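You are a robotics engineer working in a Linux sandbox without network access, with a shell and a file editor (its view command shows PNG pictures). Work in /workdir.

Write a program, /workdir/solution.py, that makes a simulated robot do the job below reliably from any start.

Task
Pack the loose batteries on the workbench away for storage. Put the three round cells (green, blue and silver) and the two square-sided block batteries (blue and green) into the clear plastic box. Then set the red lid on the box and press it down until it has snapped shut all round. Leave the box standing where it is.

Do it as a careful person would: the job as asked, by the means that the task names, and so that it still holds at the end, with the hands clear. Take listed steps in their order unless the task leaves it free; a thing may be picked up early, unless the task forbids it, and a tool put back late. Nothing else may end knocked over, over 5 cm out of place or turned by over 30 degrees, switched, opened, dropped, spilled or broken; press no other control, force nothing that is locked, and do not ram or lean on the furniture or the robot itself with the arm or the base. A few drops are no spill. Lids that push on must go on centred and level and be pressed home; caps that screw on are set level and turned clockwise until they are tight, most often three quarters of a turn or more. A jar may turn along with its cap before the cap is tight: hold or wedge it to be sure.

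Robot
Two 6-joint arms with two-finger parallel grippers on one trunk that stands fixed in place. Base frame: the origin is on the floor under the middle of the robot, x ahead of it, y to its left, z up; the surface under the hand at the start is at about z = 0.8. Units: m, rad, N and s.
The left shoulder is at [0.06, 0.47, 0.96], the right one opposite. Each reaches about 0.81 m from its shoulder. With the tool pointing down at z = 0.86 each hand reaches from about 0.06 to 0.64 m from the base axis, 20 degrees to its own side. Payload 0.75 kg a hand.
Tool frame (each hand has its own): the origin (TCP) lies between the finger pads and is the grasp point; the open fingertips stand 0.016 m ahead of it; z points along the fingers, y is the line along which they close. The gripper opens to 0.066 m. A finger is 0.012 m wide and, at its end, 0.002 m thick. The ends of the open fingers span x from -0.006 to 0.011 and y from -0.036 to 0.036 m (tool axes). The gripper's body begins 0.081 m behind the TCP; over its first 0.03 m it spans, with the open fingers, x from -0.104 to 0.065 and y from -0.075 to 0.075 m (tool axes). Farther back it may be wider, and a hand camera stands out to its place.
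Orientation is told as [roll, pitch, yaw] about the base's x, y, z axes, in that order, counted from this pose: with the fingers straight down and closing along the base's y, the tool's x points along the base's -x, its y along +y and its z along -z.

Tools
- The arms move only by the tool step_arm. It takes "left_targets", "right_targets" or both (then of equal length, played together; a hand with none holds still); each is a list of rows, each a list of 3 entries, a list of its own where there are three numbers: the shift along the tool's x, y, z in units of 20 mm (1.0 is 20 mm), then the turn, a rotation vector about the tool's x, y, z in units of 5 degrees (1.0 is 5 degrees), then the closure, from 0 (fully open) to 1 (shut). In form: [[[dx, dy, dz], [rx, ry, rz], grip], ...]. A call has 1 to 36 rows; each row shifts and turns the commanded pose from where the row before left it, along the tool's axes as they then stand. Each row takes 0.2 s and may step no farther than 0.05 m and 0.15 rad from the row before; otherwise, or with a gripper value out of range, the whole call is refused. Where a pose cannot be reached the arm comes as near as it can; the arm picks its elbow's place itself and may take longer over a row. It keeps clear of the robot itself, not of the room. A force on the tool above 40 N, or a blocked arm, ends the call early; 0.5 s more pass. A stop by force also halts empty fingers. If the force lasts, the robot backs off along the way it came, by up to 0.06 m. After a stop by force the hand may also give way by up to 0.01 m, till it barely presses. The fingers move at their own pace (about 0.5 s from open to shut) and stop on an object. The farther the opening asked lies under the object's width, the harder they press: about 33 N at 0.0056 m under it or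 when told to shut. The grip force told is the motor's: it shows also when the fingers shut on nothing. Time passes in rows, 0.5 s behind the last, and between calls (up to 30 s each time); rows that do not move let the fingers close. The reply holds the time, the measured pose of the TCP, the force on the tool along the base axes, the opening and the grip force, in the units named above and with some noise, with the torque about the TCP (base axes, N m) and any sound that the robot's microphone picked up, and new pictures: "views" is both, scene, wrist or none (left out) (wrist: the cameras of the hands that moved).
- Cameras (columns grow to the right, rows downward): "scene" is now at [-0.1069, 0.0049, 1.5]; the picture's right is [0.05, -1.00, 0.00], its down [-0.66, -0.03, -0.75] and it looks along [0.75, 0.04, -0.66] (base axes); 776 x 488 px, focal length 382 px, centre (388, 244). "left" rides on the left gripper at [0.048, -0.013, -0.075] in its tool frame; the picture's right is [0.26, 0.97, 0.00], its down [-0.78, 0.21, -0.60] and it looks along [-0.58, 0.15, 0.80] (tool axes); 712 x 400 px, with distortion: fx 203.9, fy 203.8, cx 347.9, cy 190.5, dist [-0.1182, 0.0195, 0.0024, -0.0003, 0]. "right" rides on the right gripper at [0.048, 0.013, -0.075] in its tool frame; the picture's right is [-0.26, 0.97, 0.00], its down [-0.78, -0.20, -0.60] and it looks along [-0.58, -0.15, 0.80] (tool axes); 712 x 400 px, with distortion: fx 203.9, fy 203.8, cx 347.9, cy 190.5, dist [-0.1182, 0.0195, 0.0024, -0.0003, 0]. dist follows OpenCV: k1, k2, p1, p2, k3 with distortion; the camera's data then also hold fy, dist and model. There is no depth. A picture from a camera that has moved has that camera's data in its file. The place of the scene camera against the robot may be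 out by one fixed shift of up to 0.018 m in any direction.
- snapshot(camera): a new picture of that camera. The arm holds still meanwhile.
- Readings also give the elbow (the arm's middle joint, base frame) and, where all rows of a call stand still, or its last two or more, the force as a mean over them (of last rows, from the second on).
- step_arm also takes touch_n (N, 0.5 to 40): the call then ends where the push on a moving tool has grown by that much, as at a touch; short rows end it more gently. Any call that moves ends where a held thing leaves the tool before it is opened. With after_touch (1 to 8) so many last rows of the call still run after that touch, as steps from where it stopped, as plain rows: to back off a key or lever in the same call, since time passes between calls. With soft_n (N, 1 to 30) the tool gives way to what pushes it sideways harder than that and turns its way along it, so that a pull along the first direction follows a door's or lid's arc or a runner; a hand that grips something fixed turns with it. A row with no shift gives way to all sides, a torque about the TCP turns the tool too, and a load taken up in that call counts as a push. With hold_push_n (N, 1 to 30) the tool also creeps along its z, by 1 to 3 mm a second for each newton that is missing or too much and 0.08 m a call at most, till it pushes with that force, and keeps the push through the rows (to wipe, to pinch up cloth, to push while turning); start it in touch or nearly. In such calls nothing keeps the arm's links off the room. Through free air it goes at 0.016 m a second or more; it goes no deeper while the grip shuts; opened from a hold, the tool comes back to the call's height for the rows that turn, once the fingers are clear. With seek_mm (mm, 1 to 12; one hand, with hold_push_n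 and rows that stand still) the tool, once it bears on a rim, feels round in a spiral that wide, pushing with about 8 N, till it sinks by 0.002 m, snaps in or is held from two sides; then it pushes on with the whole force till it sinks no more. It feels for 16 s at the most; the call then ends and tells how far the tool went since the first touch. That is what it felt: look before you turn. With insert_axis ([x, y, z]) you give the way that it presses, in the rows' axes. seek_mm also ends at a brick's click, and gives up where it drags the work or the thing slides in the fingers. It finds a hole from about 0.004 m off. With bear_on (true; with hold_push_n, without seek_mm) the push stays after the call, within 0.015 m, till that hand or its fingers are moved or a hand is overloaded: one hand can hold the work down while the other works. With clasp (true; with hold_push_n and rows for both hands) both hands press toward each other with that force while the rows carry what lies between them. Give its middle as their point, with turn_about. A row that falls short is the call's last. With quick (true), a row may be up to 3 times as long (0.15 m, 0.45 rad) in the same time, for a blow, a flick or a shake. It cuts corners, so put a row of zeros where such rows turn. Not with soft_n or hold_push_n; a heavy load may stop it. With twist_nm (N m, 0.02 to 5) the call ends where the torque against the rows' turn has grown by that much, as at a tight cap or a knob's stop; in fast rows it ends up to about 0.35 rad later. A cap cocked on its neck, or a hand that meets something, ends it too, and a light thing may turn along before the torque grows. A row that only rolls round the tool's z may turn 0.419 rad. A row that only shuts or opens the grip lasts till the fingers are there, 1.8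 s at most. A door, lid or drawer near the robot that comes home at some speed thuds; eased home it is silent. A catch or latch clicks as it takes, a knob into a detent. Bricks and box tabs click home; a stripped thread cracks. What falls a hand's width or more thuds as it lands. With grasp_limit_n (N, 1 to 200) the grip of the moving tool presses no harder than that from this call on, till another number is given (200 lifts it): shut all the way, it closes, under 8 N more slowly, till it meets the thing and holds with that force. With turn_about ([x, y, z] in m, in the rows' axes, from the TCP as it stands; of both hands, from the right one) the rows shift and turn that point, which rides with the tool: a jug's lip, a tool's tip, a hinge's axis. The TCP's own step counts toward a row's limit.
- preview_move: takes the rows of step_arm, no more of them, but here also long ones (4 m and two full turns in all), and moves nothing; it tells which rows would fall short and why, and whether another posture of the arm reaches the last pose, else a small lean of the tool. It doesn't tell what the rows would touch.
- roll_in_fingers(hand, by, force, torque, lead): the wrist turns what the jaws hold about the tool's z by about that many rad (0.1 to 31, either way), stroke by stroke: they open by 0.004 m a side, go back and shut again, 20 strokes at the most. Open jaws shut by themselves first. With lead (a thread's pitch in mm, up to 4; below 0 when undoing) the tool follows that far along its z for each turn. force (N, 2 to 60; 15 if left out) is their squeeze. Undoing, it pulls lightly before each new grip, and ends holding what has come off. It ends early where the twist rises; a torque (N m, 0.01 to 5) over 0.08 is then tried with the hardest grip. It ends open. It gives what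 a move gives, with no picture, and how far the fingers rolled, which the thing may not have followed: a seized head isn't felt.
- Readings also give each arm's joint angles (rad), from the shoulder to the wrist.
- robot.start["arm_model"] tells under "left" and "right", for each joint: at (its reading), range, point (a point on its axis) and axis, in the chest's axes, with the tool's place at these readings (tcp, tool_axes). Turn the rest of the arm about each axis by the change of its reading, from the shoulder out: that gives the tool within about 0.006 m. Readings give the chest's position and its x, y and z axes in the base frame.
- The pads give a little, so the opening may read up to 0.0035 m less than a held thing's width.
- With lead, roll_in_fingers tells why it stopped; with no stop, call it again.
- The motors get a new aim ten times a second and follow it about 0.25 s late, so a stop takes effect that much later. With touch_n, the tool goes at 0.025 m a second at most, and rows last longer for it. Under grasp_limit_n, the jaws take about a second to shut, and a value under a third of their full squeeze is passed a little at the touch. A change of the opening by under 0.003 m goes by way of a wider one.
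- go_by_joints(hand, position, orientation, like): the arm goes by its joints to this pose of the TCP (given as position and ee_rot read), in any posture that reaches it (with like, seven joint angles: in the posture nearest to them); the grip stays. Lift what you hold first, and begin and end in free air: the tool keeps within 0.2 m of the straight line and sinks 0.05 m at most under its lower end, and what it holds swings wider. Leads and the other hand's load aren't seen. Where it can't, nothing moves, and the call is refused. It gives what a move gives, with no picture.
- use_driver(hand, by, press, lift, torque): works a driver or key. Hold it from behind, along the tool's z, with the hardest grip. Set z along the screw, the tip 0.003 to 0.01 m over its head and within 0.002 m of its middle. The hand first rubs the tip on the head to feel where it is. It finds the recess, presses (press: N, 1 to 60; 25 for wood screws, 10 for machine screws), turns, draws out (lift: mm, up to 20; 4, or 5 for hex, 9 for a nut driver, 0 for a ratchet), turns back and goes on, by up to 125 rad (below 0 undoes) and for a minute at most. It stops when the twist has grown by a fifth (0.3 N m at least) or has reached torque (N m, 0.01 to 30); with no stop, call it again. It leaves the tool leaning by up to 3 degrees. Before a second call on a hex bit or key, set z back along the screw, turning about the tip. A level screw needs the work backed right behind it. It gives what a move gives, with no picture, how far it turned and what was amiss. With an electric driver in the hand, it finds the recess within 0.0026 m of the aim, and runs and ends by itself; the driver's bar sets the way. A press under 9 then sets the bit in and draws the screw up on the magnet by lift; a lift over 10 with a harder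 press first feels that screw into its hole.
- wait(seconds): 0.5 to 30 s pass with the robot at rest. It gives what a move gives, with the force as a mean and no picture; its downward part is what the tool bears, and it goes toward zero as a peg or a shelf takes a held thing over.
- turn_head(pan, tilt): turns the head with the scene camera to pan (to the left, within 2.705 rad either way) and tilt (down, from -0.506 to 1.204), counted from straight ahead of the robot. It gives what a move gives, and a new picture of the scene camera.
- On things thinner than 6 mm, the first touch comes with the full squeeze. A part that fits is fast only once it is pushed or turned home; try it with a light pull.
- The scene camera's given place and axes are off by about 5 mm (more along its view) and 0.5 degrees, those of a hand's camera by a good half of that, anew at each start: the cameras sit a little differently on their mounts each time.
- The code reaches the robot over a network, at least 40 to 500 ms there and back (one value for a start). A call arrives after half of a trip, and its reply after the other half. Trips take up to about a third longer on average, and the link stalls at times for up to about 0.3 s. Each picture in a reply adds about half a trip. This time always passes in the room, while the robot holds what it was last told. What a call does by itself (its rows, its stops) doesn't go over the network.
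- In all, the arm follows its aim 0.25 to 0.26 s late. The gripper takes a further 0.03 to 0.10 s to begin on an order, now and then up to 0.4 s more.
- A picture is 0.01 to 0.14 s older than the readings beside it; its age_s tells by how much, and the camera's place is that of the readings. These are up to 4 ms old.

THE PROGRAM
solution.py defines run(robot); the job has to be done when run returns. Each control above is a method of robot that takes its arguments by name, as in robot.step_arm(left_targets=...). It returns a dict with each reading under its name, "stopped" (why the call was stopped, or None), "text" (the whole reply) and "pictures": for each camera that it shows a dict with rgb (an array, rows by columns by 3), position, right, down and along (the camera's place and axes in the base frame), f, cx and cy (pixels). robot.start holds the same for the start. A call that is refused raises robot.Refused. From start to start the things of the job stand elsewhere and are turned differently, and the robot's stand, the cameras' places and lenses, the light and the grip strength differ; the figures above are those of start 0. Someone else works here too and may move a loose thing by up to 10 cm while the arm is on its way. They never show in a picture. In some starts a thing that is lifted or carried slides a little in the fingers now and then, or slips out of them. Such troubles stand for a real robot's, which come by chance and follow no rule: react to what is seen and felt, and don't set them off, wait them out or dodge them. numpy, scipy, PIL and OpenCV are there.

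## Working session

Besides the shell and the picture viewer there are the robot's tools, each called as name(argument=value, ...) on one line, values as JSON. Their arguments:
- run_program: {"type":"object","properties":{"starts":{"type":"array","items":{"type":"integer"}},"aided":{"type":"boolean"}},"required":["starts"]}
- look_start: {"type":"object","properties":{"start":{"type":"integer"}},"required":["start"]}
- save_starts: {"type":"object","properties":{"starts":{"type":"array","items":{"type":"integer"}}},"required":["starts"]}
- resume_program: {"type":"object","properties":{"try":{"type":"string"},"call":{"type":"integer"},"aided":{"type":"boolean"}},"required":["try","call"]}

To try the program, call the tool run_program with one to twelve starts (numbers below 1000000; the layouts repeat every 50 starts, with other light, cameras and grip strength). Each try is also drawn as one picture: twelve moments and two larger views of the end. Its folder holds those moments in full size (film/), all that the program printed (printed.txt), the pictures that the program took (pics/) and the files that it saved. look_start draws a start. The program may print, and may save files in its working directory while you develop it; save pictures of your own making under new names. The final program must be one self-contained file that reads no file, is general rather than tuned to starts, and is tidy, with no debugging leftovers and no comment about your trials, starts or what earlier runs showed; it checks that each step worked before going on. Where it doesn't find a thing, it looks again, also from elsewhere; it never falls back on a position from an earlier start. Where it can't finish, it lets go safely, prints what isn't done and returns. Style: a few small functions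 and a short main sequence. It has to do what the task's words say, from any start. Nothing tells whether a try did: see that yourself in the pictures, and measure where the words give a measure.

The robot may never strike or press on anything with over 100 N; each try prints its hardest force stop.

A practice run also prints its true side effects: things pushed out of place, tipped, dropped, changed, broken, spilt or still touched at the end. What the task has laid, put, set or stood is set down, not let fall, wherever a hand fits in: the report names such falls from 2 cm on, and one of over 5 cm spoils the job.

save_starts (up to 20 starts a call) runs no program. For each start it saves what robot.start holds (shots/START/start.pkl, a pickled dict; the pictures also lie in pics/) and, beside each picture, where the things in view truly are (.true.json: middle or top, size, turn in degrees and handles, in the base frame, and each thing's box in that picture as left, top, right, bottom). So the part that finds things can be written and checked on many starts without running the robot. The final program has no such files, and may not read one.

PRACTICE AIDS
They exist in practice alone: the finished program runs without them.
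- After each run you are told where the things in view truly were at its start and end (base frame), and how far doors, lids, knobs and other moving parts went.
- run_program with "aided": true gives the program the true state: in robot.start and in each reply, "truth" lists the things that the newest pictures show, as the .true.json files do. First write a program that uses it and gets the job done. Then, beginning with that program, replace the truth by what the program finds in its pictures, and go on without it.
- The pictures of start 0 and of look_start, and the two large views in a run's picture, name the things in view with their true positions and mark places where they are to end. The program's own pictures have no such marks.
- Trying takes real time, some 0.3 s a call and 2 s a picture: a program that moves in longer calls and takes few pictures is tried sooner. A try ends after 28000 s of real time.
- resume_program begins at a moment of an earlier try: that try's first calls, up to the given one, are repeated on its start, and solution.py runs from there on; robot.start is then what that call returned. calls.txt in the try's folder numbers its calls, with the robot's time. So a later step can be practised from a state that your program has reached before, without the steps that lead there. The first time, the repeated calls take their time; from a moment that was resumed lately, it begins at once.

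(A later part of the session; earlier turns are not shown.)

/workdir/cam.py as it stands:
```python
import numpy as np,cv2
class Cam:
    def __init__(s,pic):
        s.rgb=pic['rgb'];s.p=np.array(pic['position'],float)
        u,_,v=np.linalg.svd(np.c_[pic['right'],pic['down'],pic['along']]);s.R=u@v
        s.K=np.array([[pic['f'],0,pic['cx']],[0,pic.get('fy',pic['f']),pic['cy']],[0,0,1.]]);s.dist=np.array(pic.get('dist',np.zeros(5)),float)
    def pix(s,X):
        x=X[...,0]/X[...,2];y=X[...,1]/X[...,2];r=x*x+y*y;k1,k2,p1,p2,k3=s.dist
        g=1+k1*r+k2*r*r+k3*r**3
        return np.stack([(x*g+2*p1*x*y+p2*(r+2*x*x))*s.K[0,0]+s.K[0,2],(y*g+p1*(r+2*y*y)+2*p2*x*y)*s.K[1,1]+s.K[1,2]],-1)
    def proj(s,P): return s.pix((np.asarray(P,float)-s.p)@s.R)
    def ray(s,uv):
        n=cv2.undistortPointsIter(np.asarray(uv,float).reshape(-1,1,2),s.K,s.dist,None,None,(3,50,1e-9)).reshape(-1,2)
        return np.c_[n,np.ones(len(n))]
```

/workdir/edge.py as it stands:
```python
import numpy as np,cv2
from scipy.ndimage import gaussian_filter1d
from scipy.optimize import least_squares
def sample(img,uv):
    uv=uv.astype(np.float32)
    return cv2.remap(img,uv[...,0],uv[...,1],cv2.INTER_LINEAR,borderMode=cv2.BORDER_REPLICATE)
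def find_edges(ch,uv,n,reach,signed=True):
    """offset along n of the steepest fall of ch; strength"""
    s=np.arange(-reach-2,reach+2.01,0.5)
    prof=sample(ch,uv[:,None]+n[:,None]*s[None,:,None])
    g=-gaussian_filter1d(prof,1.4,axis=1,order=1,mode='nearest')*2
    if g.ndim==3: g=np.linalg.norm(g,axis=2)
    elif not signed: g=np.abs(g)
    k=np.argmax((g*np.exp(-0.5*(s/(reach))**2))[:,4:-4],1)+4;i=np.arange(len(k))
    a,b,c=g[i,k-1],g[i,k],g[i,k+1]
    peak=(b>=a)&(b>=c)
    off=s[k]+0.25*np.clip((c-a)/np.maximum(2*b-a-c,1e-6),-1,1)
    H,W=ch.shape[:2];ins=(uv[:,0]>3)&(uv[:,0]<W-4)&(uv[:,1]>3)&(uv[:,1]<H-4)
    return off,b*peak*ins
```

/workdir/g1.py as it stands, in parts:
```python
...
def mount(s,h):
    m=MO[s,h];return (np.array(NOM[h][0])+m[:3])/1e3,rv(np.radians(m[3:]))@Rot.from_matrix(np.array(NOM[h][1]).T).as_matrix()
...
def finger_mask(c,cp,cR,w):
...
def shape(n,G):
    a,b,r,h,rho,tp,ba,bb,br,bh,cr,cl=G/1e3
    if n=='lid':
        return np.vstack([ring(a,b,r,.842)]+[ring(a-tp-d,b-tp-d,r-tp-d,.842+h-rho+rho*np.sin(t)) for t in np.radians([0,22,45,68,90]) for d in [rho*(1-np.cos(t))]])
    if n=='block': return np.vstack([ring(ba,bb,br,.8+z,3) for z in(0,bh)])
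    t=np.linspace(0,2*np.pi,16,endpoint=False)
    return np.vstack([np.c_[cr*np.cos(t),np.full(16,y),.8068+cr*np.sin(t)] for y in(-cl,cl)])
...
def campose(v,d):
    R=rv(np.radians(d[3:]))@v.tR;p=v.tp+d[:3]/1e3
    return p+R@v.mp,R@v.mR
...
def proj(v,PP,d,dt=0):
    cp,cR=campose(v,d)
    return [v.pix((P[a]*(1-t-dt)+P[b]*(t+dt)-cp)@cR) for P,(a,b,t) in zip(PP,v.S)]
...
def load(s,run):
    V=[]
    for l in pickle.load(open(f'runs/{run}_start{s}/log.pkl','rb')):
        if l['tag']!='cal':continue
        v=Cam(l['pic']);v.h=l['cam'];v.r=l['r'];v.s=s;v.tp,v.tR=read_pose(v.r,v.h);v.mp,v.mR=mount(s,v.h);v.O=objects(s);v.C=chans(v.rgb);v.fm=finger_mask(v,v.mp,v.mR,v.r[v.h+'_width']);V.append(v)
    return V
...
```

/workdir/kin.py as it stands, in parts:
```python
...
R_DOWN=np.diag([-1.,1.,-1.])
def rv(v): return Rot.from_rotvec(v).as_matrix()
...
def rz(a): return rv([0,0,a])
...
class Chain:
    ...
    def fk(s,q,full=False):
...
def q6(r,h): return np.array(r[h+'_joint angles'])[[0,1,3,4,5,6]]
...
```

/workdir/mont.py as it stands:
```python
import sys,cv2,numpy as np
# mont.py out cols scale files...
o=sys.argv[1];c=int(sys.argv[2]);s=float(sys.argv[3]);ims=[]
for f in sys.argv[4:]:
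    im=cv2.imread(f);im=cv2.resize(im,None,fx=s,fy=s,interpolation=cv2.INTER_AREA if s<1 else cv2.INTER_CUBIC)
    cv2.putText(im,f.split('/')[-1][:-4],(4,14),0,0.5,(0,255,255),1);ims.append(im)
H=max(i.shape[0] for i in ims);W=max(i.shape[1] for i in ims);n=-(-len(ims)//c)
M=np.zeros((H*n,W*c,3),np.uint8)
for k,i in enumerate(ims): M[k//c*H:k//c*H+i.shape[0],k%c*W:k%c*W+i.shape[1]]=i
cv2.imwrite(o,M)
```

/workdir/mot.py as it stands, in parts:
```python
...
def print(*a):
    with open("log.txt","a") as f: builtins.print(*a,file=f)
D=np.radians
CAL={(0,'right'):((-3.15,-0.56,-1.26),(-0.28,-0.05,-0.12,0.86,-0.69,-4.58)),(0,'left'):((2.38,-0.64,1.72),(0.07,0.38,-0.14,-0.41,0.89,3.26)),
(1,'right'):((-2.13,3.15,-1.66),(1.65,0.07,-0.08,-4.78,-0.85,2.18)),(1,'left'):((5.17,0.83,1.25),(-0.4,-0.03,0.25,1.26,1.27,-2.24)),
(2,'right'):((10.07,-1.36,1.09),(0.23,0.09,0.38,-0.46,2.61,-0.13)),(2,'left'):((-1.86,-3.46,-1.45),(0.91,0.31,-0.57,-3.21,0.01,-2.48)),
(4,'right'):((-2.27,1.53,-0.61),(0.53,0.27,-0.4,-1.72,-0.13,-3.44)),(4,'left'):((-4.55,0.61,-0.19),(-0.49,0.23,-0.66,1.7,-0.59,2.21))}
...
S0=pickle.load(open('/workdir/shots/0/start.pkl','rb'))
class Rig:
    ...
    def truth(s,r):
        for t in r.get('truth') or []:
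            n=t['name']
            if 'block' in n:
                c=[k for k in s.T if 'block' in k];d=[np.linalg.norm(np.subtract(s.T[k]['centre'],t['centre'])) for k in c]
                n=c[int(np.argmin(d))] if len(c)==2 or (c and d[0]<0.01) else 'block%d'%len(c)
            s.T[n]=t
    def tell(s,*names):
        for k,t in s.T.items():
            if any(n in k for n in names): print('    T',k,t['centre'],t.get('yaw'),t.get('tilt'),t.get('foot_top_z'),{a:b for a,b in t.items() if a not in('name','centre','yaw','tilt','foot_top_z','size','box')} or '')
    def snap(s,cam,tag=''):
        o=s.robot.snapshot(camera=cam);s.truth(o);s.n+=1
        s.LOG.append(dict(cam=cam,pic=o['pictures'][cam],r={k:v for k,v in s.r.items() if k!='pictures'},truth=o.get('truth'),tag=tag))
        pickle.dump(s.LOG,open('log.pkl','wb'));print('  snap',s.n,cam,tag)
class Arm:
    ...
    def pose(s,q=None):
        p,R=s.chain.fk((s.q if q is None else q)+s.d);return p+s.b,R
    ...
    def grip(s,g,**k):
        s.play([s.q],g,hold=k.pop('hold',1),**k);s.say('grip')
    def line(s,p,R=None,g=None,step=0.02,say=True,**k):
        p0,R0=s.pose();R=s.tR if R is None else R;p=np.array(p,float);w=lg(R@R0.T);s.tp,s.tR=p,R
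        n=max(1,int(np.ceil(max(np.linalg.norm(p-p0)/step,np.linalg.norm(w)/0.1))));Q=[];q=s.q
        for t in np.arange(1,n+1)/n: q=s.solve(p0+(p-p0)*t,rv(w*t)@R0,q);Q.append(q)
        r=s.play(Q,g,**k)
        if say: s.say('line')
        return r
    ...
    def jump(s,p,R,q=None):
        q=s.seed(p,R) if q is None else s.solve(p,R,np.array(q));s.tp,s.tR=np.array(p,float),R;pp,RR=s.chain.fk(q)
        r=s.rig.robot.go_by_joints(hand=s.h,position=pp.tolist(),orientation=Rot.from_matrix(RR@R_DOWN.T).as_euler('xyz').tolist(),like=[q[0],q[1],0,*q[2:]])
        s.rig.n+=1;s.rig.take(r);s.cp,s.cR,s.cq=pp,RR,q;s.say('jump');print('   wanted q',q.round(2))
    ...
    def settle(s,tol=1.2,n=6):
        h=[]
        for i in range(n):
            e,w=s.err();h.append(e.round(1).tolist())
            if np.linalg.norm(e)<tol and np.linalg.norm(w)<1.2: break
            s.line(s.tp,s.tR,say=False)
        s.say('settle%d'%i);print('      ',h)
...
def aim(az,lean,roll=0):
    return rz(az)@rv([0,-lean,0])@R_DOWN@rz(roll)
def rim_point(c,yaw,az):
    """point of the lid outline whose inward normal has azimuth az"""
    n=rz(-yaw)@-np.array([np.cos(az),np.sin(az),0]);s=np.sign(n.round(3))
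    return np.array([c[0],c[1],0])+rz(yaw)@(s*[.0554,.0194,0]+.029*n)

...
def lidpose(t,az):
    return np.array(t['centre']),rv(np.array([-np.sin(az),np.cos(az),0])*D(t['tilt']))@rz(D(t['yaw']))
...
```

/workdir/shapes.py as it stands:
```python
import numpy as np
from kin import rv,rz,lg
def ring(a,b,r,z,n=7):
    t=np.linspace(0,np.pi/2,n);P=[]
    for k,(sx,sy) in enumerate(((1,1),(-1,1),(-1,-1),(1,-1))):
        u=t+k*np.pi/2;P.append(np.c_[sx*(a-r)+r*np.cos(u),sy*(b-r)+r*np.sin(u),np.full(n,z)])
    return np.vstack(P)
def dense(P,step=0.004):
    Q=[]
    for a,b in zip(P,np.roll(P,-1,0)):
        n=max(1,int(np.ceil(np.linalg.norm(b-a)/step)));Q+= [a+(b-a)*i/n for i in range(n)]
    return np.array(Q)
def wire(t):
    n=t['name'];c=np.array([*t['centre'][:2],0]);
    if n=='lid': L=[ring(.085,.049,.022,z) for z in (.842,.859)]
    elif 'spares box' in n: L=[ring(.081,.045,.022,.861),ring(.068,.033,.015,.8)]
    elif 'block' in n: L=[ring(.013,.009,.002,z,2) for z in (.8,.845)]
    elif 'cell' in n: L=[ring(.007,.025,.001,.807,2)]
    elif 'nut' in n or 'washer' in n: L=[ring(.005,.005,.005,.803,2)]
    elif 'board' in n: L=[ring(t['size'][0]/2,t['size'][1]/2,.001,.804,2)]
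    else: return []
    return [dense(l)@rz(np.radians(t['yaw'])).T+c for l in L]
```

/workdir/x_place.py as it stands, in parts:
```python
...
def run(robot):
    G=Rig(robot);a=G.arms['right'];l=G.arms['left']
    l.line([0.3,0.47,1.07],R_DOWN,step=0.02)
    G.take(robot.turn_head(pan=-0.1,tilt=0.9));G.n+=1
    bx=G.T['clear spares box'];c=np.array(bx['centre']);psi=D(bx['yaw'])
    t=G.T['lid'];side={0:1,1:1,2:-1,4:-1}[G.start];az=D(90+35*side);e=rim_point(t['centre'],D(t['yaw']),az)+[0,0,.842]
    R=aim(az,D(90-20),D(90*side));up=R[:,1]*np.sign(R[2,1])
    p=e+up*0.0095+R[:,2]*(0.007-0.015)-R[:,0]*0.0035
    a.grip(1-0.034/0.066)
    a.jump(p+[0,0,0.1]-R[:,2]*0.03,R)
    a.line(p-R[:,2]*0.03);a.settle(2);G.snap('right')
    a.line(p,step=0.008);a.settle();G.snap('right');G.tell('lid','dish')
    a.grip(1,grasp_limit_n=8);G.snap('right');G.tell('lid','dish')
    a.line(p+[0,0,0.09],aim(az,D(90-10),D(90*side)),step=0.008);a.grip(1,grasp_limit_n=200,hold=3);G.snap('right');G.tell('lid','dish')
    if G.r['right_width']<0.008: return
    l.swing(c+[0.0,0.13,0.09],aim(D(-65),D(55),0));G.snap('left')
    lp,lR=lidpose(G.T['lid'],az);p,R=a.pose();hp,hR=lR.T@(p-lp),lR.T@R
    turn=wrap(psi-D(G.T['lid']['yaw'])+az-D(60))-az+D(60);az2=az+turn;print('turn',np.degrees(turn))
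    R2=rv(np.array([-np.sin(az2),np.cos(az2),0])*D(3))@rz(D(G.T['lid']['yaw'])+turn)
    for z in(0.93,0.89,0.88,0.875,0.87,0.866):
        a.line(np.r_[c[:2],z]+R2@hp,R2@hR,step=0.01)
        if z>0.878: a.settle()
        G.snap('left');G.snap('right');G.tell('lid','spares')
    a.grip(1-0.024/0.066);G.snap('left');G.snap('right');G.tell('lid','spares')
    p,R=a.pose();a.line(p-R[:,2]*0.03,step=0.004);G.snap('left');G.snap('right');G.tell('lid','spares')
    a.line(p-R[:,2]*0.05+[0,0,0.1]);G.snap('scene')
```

View /workdir/v/a.png

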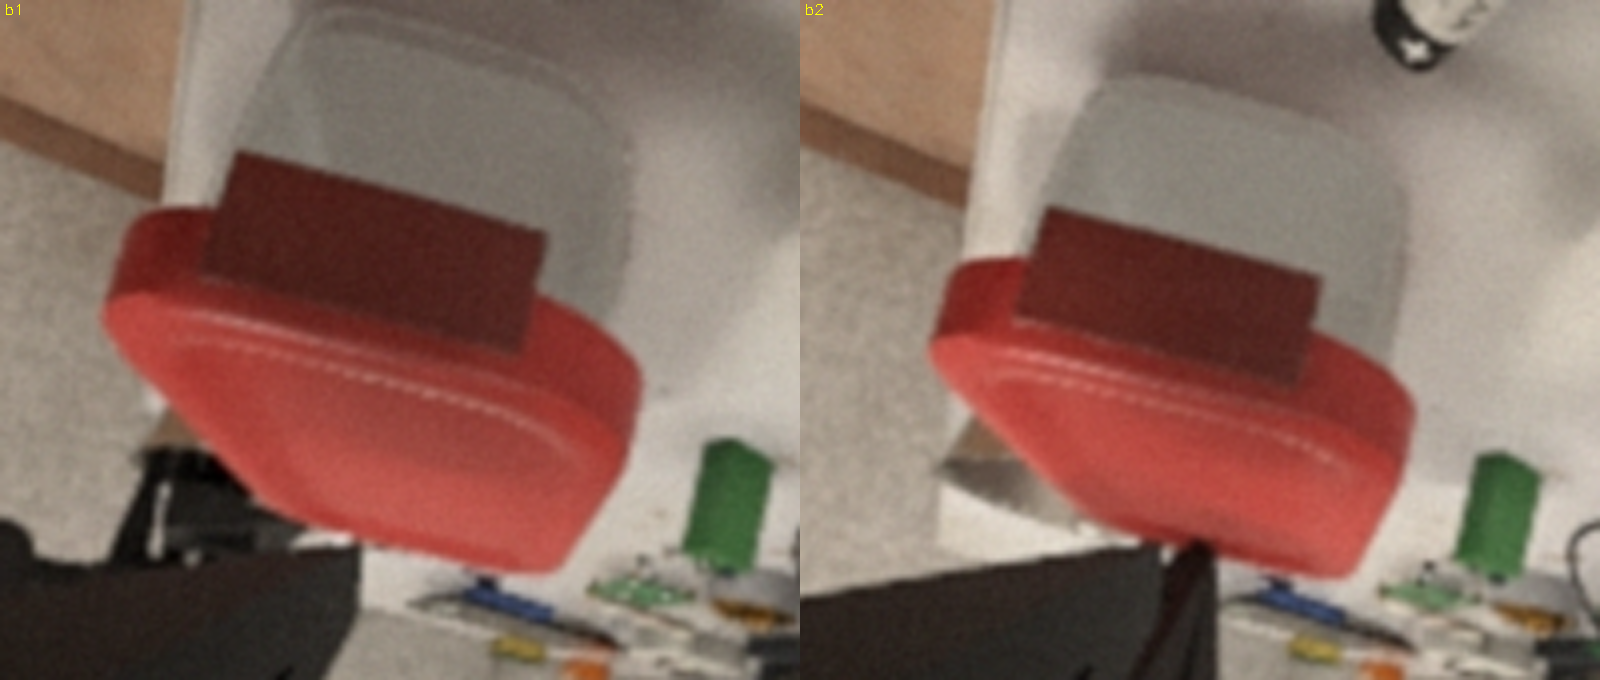

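```bash
cd /workdir && cp solution.py x_press.py && cat > solution.py <<'E'
import sys
sys.path.insert(0,'/workdir')
from mot import *
def run(robot):
    G=Rig(robot);a=G.arms['right'];l=G.arms['left']
    l.line([0.3,0.3,1.07],R_DOWN)
    l.jump([0.33,0.05,1.02],aim(D(-70),D(105),0))
    a.grip(1-0.02/0.066);C=np.array([0.40,-0.17,1.0])
    for az,lean,rolls in((42,5,range(-160,161,40)),(42,60,range(-120,121,40)),(100,90,(-90,-45,0,45,90))):
        for ro in rolls:
            R=aim(D(az),D(lean),D(ro))
            try: a.jump(C+R[:,2]*0.08+[0,0,0.01],R)
            except Exception as e: print('no',e);continue
            G.snap('left','hand')
E
```

```text
(no output)
```

run_program(starts=[0], aided=true)

```text
start 0: the program crashed; ended at 3 s after 2 calls; force stops 0; side effects: none; picture: runs/013_start0/film.png
truly, at the start (base frame, m): green rechargeable cell middle [0.5, 0.1, 0.807], turned 0.0 degrees; clear spares box middle [0.382, -0.017, 0.83], turned -171.0 degrees; blue rechargeable cell middle [0.44, 0.1, 0.807], turned 0.0 degrees; silver rechargeable cell middle [0.38, 0.1, 0.807], turned 0.0 degrees; block battery middle [0.545, 0.098, 0.824], turned -146.0 degrees; block battery middle [0.363, -0.104, 0.824], turned 168.0 degrees; lid middle [0.41, -0.24, 0.85], turned -90.0 degrees; steel parts dish middle [0.41, -0.24, 0.821], turned -90.0 degrees; soldering iron cord middle [0.628, -0.045, 0.808]; brass wool tip cleaner middle [0.66, -0.215, 0.814], turned -90.0 degrees; red spare board middle [0.6, 0.095, 0.804], turned -79.0 degrees; circuit board with a cold joint middle [0.65, -0.33, 0.806], turned -84.0 degrees
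truly, at the end (base frame, m): green rechargeable cell middle [0.5, 0.1, 0.807], turned 0.0 degrees; clear spares box middle [0.382, -0.017, 0.83], turned -171.0 degrees; blue rechargeable cell middle [0.44, 0.1, 0.807], turned 0.0 degrees; silver rechargeable cell middle [0.38, 0.1, 0.807], turned 0.0 degrees; block battery middle [0.545, 0.098, 0.824], turned -146.0 degrees; block battery middle [0.363, -0.104, 0.824], turned 168.0 degrees; lid middle [0.41, -0.24, 0.85], turned -90.0 degrees; steel parts dish middle [0.41, -0.24, 0.821], turned -90.0 degrees; soldering iron cord middle [0.628, -0.045, 0.808]; black spare board middle [0.595, 0.405, 0.804], turned -116.0 degrees; brass wool tip cleaner middle [0.66, -0.215, 0.814], turned -90.0 degrees; circuit board with a cold joint middle [0.65, -0.33, 0.806], turned -84.0 degrees
Traceback (most recent call last):
  File "solution.py", line 7, in run
    l.jump([0.33,0.05,1.02],aim(D(-70),D(105),0))
    ~~~~~~^^^^^^^^^^^^^^^^^^^^^^^^^^^^^^^^^^^^^^^
  File "/workdir/mot.py", line 85, in jump
    r=s.rig.robot.go_by_joints(hand=s.h,position=pp.tolist(),orientation=Rot.from_matrix(RR@R_DOWN.T).as_euler('xyz').tolist(),like=[q[0],q[1],0,*q[2:]])
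Refused: it found no way there; nothing moved
```

```bash
cd /workdir && grep -c snap runs/013_start0/log.txt; grep ^no runs/013_start0/log.txt; python mont.py v/a.png 4 0.65 $(ls runs/013_start0/pics/*left.png | tail -n +2 | head -20)
```

```text
0Traceback (most recent call last):
  File "/workdir/mont.py", line 7, in <module>
    H=max(i.shape[0] for i in ims);W=max(i.shape[1] for i in ims);n=-(-len(ims)//c)
ValueError: max() iterable argument is empty
```

View /workdir/v/a.png

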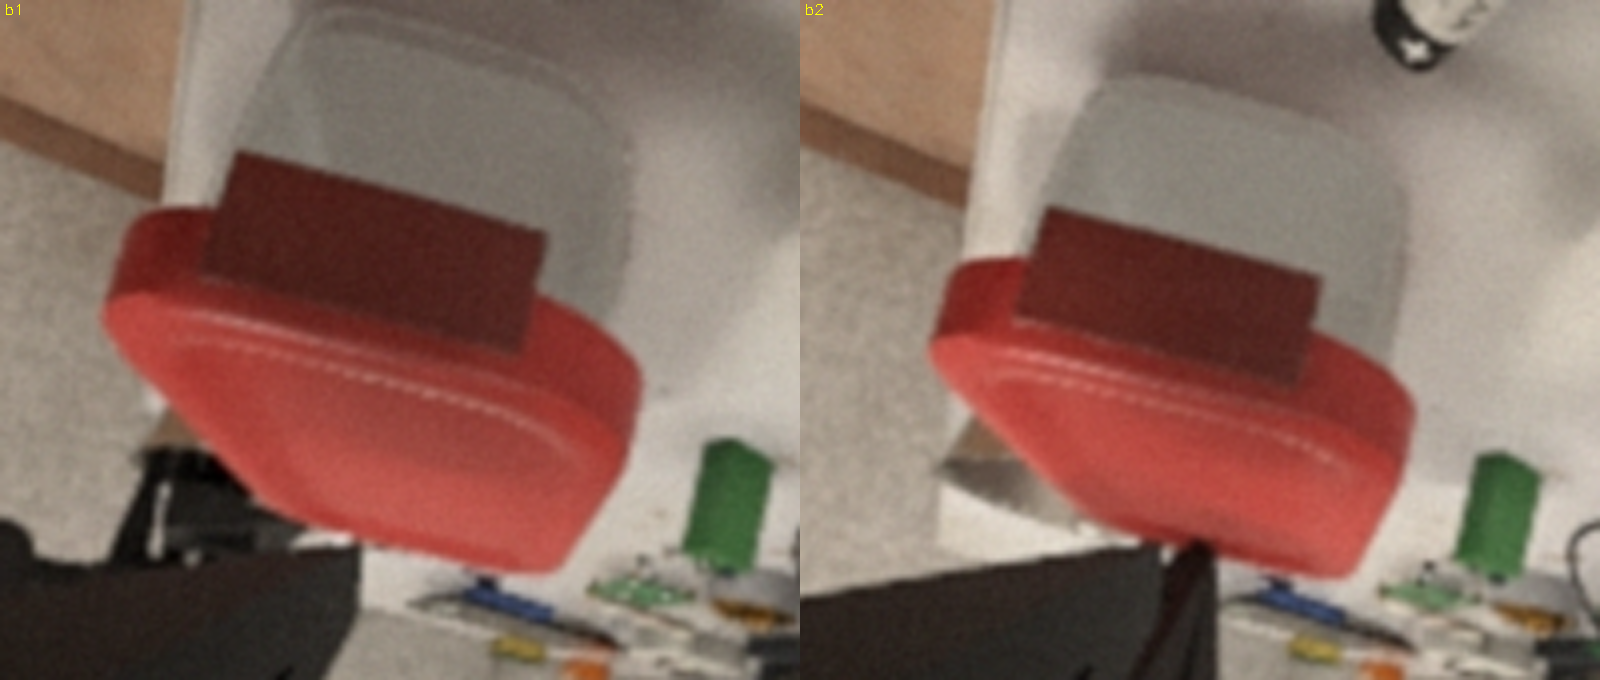

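```bash
cd /workdir && sed -i 's/l.jump(\[0.33,0.05,1.02\],aim(D(-70),D(105),0))/a.line([.35,-.3,1.05],R_DOWN);l.swing([0.42,0.0,1.05],aim(D(-100),D(100),0))/' solution.py
```

```text
(no output)
```

run_program(starts=[0], aided=true)

```text
start 0: the program ran to its end; ended at 54 s after 46 calls; force stops 0; side effects: none; picture: runs/014_start0/film.png
truly, at the start (base frame, m): green rechargeable cell middle [0.5, 0.1, 0.807], turned 0.0 degrees; clear spares box middle [0.382, -0.017, 0.83], turned -171.0 degrees; blue rechargeable cell middle [0.44, 0.1, 0.807], turned 0.0 degrees; silver rechargeable cell middle [0.38, 0.1, 0.807], turned 0.0 degrees; block battery middle [0.545, 0.098, 0.824], turned -146.0 degrees; block battery middle [0.363, -0.104, 0.824], turned 168.0 degrees; lid middle [0.41, -0.24, 0.85], turned -90.0 degrees; steel parts dish middle [0.41, -0.24, 0.821], turned -90.0 degrees; soldering iron cord middle [0.628, -0.045, 0.808]; brass wool tip cleaner middle [0.66, -0.215, 0.814], turned -90.0 degrees; red spare board middle [0.6, 0.095, 0.804], turned -79.0 degrees; circuit board with a cold joint middle [0.65, -0.33, 0.806], turned -84.0 degrees
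truly, at the end (base frame, m): green rechargeable cell middle [0.5, 0.1, 0.807], turned 0.0 degrees; clear spares box middle [0.382, -0.017, 0.83], turned -171.0 degrees; blue rechargeable cell middle [0.44, 0.1, 0.807], turned 0.0 degrees; silver rechargeable cell middle [0.38, 0.1, 0.807], turned 0.0 degrees; block battery middle [0.545, 0.098, 0.824], turned -146.0 degrees; block battery middle [0.363, -0.104, 0.824], turned 168.0 degrees; lid middle [0.41, -0.24, 0.85], turned -90.0 degrees; steel parts dish middle [0.41, -0.24, 0.821], turned -90.0 degrees; soldering iron cord middle [0.628, -0.045, 0.808]; brass wool tip cleaner middle [0.66, -0.215, 0.814], turned -90.0 degrees; heat dial middle [0.73, 0.0, 0.83], turned to -125.0 degrees (shut -125.0, open 125.0); soldering iron middle [0.75, -0.135, 0.838], turned 90.0 degrees; circuit board with a cold joint middle [0.65, -0.33, 0.806], turned -84.0 degrees; solder reel middle [0.745, -0.215, 0.813], turned -78.0 degrees; iron stand middle [0.761, -0.135, 0.827], turned -90.0 degrees; soldering station middle [0.8, 0.0, 0.846], turned -90.0 degrees
truly, parts that move: heat dial turns from -125 (shut) to 125 (open) degrees: -125 at the start, -125 to -125 on the way, -125 at the end; soldering station switch turns from -10 (shut) to 10 (open) degrees: -10 at the start, -10 to -10 on the way, -10 at the end
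```

```bash
cd /workdir && grep -c snap runs/014_start0/log.txt; grep ^no runs/014_start0/log.txt; python mont.py v/a.png 4 0.65 $(ls runs/014_start0/pics/*left.png | tail -n +2 | head -20)
```

```text
21
```

```bash
cd /workdir && cat > carve.py <<'E'
from g1 import *
from mot import CAL,S0
from scipy.ndimage import binary_opening,label
L=pickle.load(open('runs/014_start0/log.pkl','rb'))
def tp(r,h):
    b,d=CAL[0,h];p,R=Chain(S0,h).fk(q6(r,h)+np.radians(d));return p+np.array(b)/1e3,R
ax=[np.arange(-130,90,2.5),np.arange(-100,100,2.5),np.arange(-230,25,2.5)]
V=np.stack(np.meshgrid(*ax,indexing='ij'),-1).astype(np.float32)/1e3;out=np.zeros(V.shape[:3]);seen=out.copy();mp,mR=mount(0,'left')
for l in L:
    c=Cam(l['pic']);p,R=tp(l['r'],'left');c.p,c.R=p+R@mp,R@mR;fm=finger_mask(c,mp,mR,.066);p,R=tp(l['r'],'right')
    u=c.proj(V@R.T+p).round().astype(int);ok=(u>=0).all(-1)&(u<[712,400]).all(-1);u=np.clip(u,0,[711,399]);ok&=fm[u[...,1],u[...,0]]==0
    out+=ok&(c.rgb.max(2)[u[...,1],u[...,0]]>95);seen+=ok
M=(out<1)&(seen>5);lab,n=label(M);M=lab==np.argmax(np.bincount(lab.ravel())[1:])+1
ims=[]
for k,(i,j) in enumerate(((1,2),(0,2),(0,1))):
    s=M.sum(k).T;im=np.where(s>0,180-np.minimum(s*4,170),255).astype(np.uint8);im=cv2.cvtColor(cv2.resize(im,None,fx=7,fy=7,interpolation=0),8)
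    for v in range(-220,101,20):
        x=int((v-ax[i][0])/2.5*7+3);y=int((v-ax[j][0])/2.5*7+3);cv2.line(im,(x,0),(x,999),(255,200,150));cv2.line(im,(0,y),(999,y),(255,200,150));cv2.putText(im,str(v),(x,10),0,.35,(0,0,255));cv2.putText(im,str(v),(0,y),0,.35,(0,0,255))
    ims.append(cv2.copyMakeBorder(im,0,720-im.shape[0],0,5,0))
im=np.hstack(ims);t=cv2.imread('v/a.png')[:260];cv2.imwrite('v/b.png',np.vstack([im,t[:,:im.shape[1]]]))
E
python carve.py
```

```text
/workdir/carve.py:11: RuntimeWarning: invalid value encountered in cast
  u=c.proj(V@R.T+p).round().astype(int);ok=(u>=0).all(-1)&(u<[712,400]).all(-1);u=np.clip(u,0,[711,399]);ok&=fm[u[...,1],u[...,0]]==0
```

View /workdir/v/b.png

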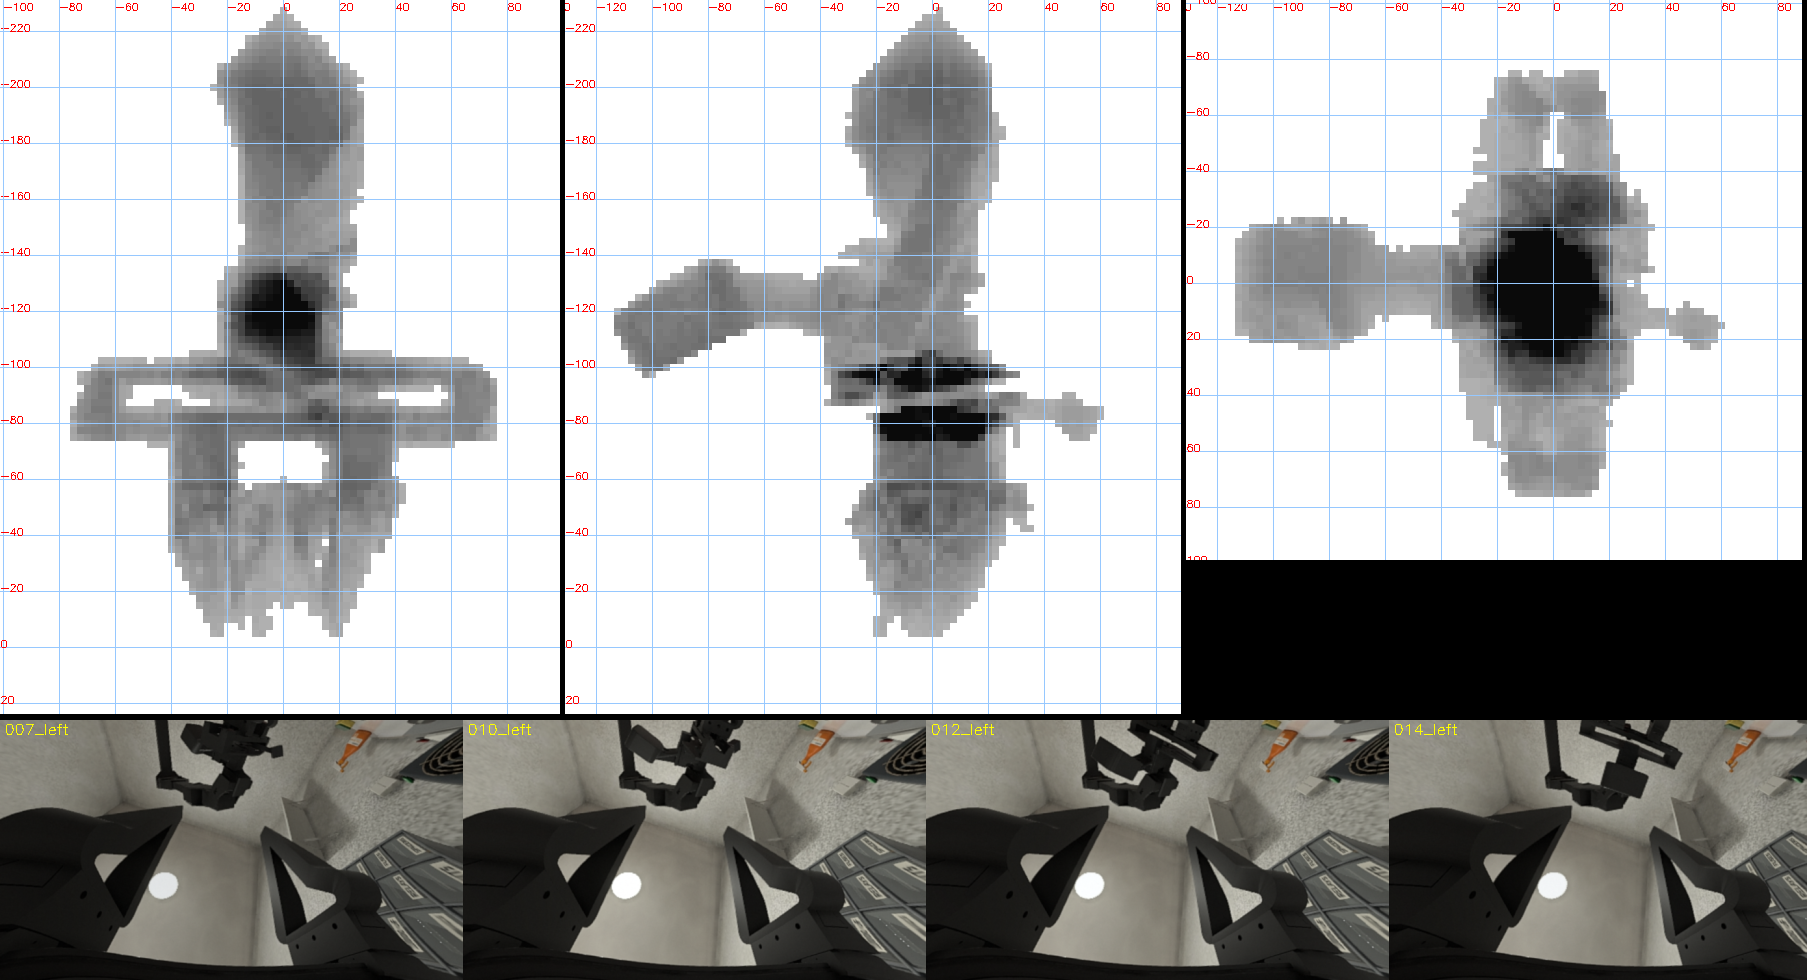

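```bash
cd /workdir && cat > pl.py <<'E'
from g1 import *
from mot import CAL,S0
def tp(s,r,h):
    b,d=CAL[s,h];p,R=Chain(S0,h).fk(q6(r,h)+np.radians(d));return p+np.array(b)/1e3,R
L=pickle.load(open('runs/005_start1/log.pkl','rb'));ims=[]
C=[]
for l in L:
    c=Cam(l['pic'])
    if l['cam']!='scene':
        mp,mR=mount(1,l['cam']);p,R=tp(1,l['r'],l['cam']);c.p,c.R=p+R@mp,R@mR
    C.append(c)
H=sorted([c for c,l in zip(C,L) if l['tag']=='cal'],key=lambda c:c.p[0])
for c in [C[2],H[0],H[3],sorted(H[40:],key=lambda c:c.R[0,2])[0]]:
    im=cv2.resize(c.rgb[:,:,::-1],None,fx=1.3,fy=1.3);im=(255*(im/255.)**.6).astype(np.uint8)
    for x,z,col in((.2,.833,(0,255,255)),(.19,.8,(255,0,255))):
        P=np.c_[np.full(60,x),np.linspace(-.5,.5,60),np.full(60,z)];X=(P-c.p)@c.R;X=X[X[:,2]>np.hypot(X[:,0],X[:,1])/2]
        for u in c.pix(X): cv2.circle(im,tuple((u*1.3).astype(int)),2,col,-1)
    cv2.putText(im,str(c.p),(5,20),0,.6,(0,255,0));ims.append(im[-520:,:920])
cv2.imwrite('v/a.png',np.vstack([np.hstack(ims[:2]),np.hstack(ims[2:])]))
E
python pl.py
```

```text
(no output)
```

View /workdir/v/a.png

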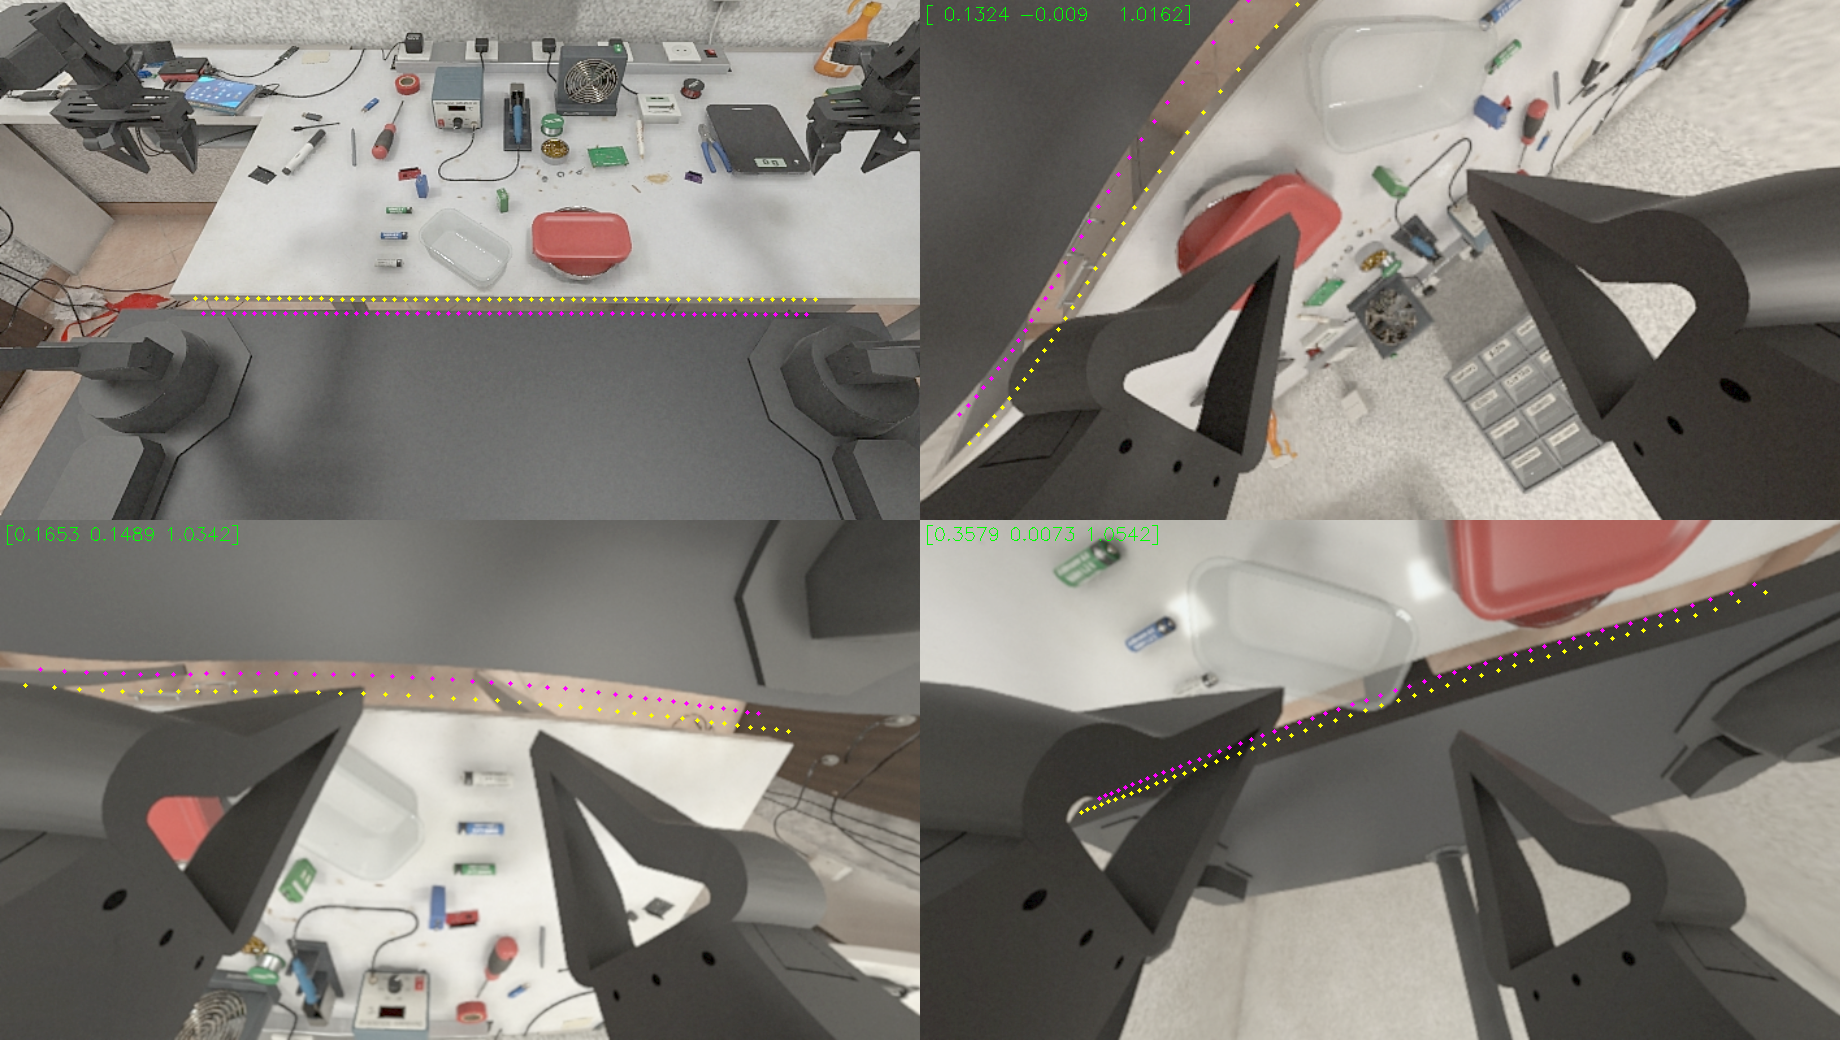

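```bash
cd /workdir && cat > solution.py <<'E'
import sys
sys.path.insert(0,'/workdir')
from mot import *
import mot
def run(robot):
    G=Rig(robot);a=G.arms['right'];l=G.arms['left'];side=-1
    a.jump(*a.pose());G.snap('scene')
    def rel(tag):
        b,t=G.T['clear spares box'],G.T['lid'];y=D(b['yaw'])+np.pi
        print('##',tag,(rz(-y)@np.subtract(t['centre'],b['centre'])*1e3).round(1),t['yaw']-b['yaw'],t['tilt'],t['foot_top_z'],'box',b['centre'],b['yaw'],b['tilt'],G.r['right_width'])
    for dx,dy,dw in((0,3,0),(0,-3,0),(3,0,0),(-3,0,0),(6,0,0),(0,0,3),(0,0,-3),(0,6,0),(0,-6,0),(-6,0,0)):
        bx=G.T['clear spares box'];psi=D(bx['yaw']);c=np.array(bx['centre'])+rz(psi+np.pi)@[dx/1e3,dy/1e3,0]
        p,R=a.pose();az=np.arctan2(R[1,2],R[0,2])
        lp,lR=lidpose(G.T['lid'],az);hp,hR=lR.T@(p-lp),lR.T@R
        R2=rz(psi+D(dw))@rv([0,-D(3),0])
        for z in(0.89,0.878,0.866):
            a.line(np.r_[c[:2],z]+R2@hp,R2@hR,step=0.004,learn=z>0.87)
            if z==0.878: a.settle();G.snap('left');rel('hover %s'%((dx,dy,dw),))
        G.snap('left');rel('  down')
        a.grip(1-0.024/0.066)
        p,R=a.pose();a.line(p-R[:,2]*0.025,step=0.004);G.snap('left');rel('  free')
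        t=G.T['lid'];az=D(t['yaw']+180-35);e=rim_point(t['centre'],D(t['yaw']),az)+[0,0,t['centre'][2]-.0085]
        R=aim(az,D(90-15),D(90*side));up=R[:,1]*np.sign(R[2,1])
        p=e+up*0.009+R[:,2]*(0.006-0.015)-R[:,0]*0.0035
        a.line(p-R[:,2]*0.025,R,g=1-0.036/0.066);a.settle(2);a.line(p,step=0.006);a.settle(1.5,3)
        a.grip(1,grasp_limit_n=8,hold=8);a.line(p+[0,0,0.035],aim(az,D(90-10),D(90*side)),step=0.005);a.grip(1,grasp_limit_n=200,hold=3);G.snap('left');rel('  again')
        if G.r['right_width']<0.008: return
E
```

```text
(no output)
```

resume_program(try="011_start2", call=22, aided=true)

```text
start 2: the program ran to its end; ended at 81 s after 43 calls; force stops 0; side effects: none; picture: runs/015_start2/film.png
truly, at the start (base frame, m): green rechargeable cell middle [0.5, 0.15, 0.807], turned 0.0 degrees; clear spares box middle [0.391, 0.015, 0.83], turned -68.0 degrees; blue rechargeable cell middle [0.44, 0.15, 0.807], turned 0.0 degrees; silver rechargeable cell middle [0.38, 0.15, 0.807], turned 0.0 degrees; block battery middle [0.503, 0.096, 0.824], turned -17.0 degrees; block battery middle [0.522, -0.025, 0.824], turned -8.0 degrees; lid middle [0.41, -0.19, 0.85], turned -90.0 degrees; steel parts dish middle [0.41, -0.19, 0.821], turned -90.0 degrees; red spare board middle [0.6, 0.145, 0.804], turned -79.0 degrees
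truly, at the end (base frame, m): green rechargeable cell middle [0.5, 0.15, 0.807], turned 0.0 degrees; clear spares box middle [0.393, 0.005, 0.83], turned -66.0 degrees; blue rechargeable cell middle [0.44, 0.15, 0.807], turned 0.0 degrees; silver rechargeable cell middle [0.38, 0.15, 0.807], turned 0.0 degrees; block battery middle [0.503, 0.096, 0.824], turned -17.0 degrees; block battery middle [0.522, -0.025, 0.824], turned -8.0 degrees; lid middle [0.413, 0.014, 0.864], turned -65.0 degrees; steel parts dish middle [0.382, -0.177, 0.821], turned -71.0 degrees; red spare board middle [0.6, 0.145, 0.804], turned -79.0 degrees; soldering iron cord middle [0.628, 0.005, 0.808]; brass wool tip cleaner middle [0.66, -0.165, 0.814], turned -90.0 degrees; touch stylus middle [0.681, 0.281, 0.804], turned 104.0 degrees; circuit board with a cold joint middle [0.65, -0.28, 0.806], turned -84.0 degrees; soldering iron middle [0.75, -0.085, 0.838], turned 90.0 degrees; cross screwdriver middle [0.74, 0.205, 0.815], turned -6.0 degrees; soldering station switch middle [0.734, 0.088, 0.827], turned to -10.0 degrees (shut -10.0, open 10.0)
truly, parts that move: heat dial turns from -125 (shut) to 125 (open) degrees: -125 at the start, -125 to -125 on the way, -125 at the end; soldering station switch turns from -10 (shut) to 10 (open) degrees: -10 at the start, -10 to -10 on the way, -10 at the end
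```

```bash
cd /workdir && cp solution.py x_tol.py; grep -e '##' -e heard runs/015*/log.txt | cut -c1-200
```

```text
## hover (0, 3, 0) [ 0.6  4.1 45. ] 1.0 4 [0.86, 0.889] box [0.391, 0.014, 0.83] -68.0 0 0.016
##   down [ 0.7  1.9 41. ] 0.0 3 [0.857, 0.884] box [0.391, 0.014, 0.83] -68.0 0 0.016
##   free [ 0.  0. 39.] 1.0 0 [0.861, 0.877] box [0.391, 0.014, 0.83] -68.0 0 0.0239
##   again [ 0.4  0.9 64. ] 1.0 4 [0.879, 0.909] box [0.392, 0.011, 0.83] -67.0 0 0.0156
## hover (0, -3, 0) [ 0.1 -2.2 48. ] 0.0 3 [0.865, 0.89] box [0.393, 0.011, 0.83] -67.0 0 0.0156
##   down [-0.6 -4.1 42. ] -1.0 2 [0.86, 0.884] box [0.393, 0.011, 0.83] -67.0 0 0.0156
##   free [ 0.  -7.6 35. ] 0.0 10 [0.849, 0.882] box [0.393, 0.01, 0.83] -67.0 0 0.0236
##   again [  0.1 -21.9  34. ] 1.0 13 [0.845, 0.884] box [0.393, 0.005, 0.83] -66.0 0 0.0
```

```bash
cd /workdir && cat > bx.py <<'E'
from g1 import *
from mot import CAL,S0
from shapes import dense
GT={(o['s'],o['h'],o['r']['time']):o for o in pickle.load(open('gt.pkl','rb'))}
def views(s):
    b=[t for t in truth(s) if 'spares' in t['name']][0];V=[]
    for v in load(s,'005'):
        o=GT[s,v.h,v.r['time']]
        if o['res']>.3 or o['n']<35 or np.sqrt(np.diag(o['cov']))[:3].max()>1.5: continue
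        v.p,v.R=campose(v,o['d']);v.bc=np.array([*b['centre'][:2],.8]);v.bR=rz(np.radians(b['yaw']))
        P=dense(ring(.081,.045,.025,.061))@v.bR.T+v.bc;X=(P-v.p)@v.R
        if (X[:,2]<np.hypot(X[:,0],X[:,1])/2).any(): continue
        u=v.pix(X);ok=(u>2).all(1)&(u<[709,397]).all(1);ui=np.clip(u,0,[711,399]).astype(int);v.vis=(ok&(v.fm[ui[:,1],ui[:,0]]==0)).mean();v.u=u
        if v.vis>.6: V.append(v)
    return sorted(V,key=lambda v:-v.vis**3*cv2.contourArea(v.u.astype(np.float32)))
if __name__=='__main__':
  rows=[]
  for s in(0,1,2,4):
    ims=[]
    for v in views(s)[:4]:
        c=(v.u.max(0)+v.u.min(0))/2;k=400/(np.ptp(v.u,axis=0).max()+25)
        im=cv2.warpAffine(v.C['rgb'][...,::-1].copy(),np.array([[k,0,220-k*c[0]],[0,k,180-k*c[1]]]),(440,360),flags=cv2.INTER_CUBIC)
        ims.append(np.clip((im-120)*3.2,0,255).astype(np.uint8))
    rows.append(np.hstack(ims))
  cv2.imwrite('v/a.png',np.vstack(rows))
E
python bx.py
```

```text
(no output)
```

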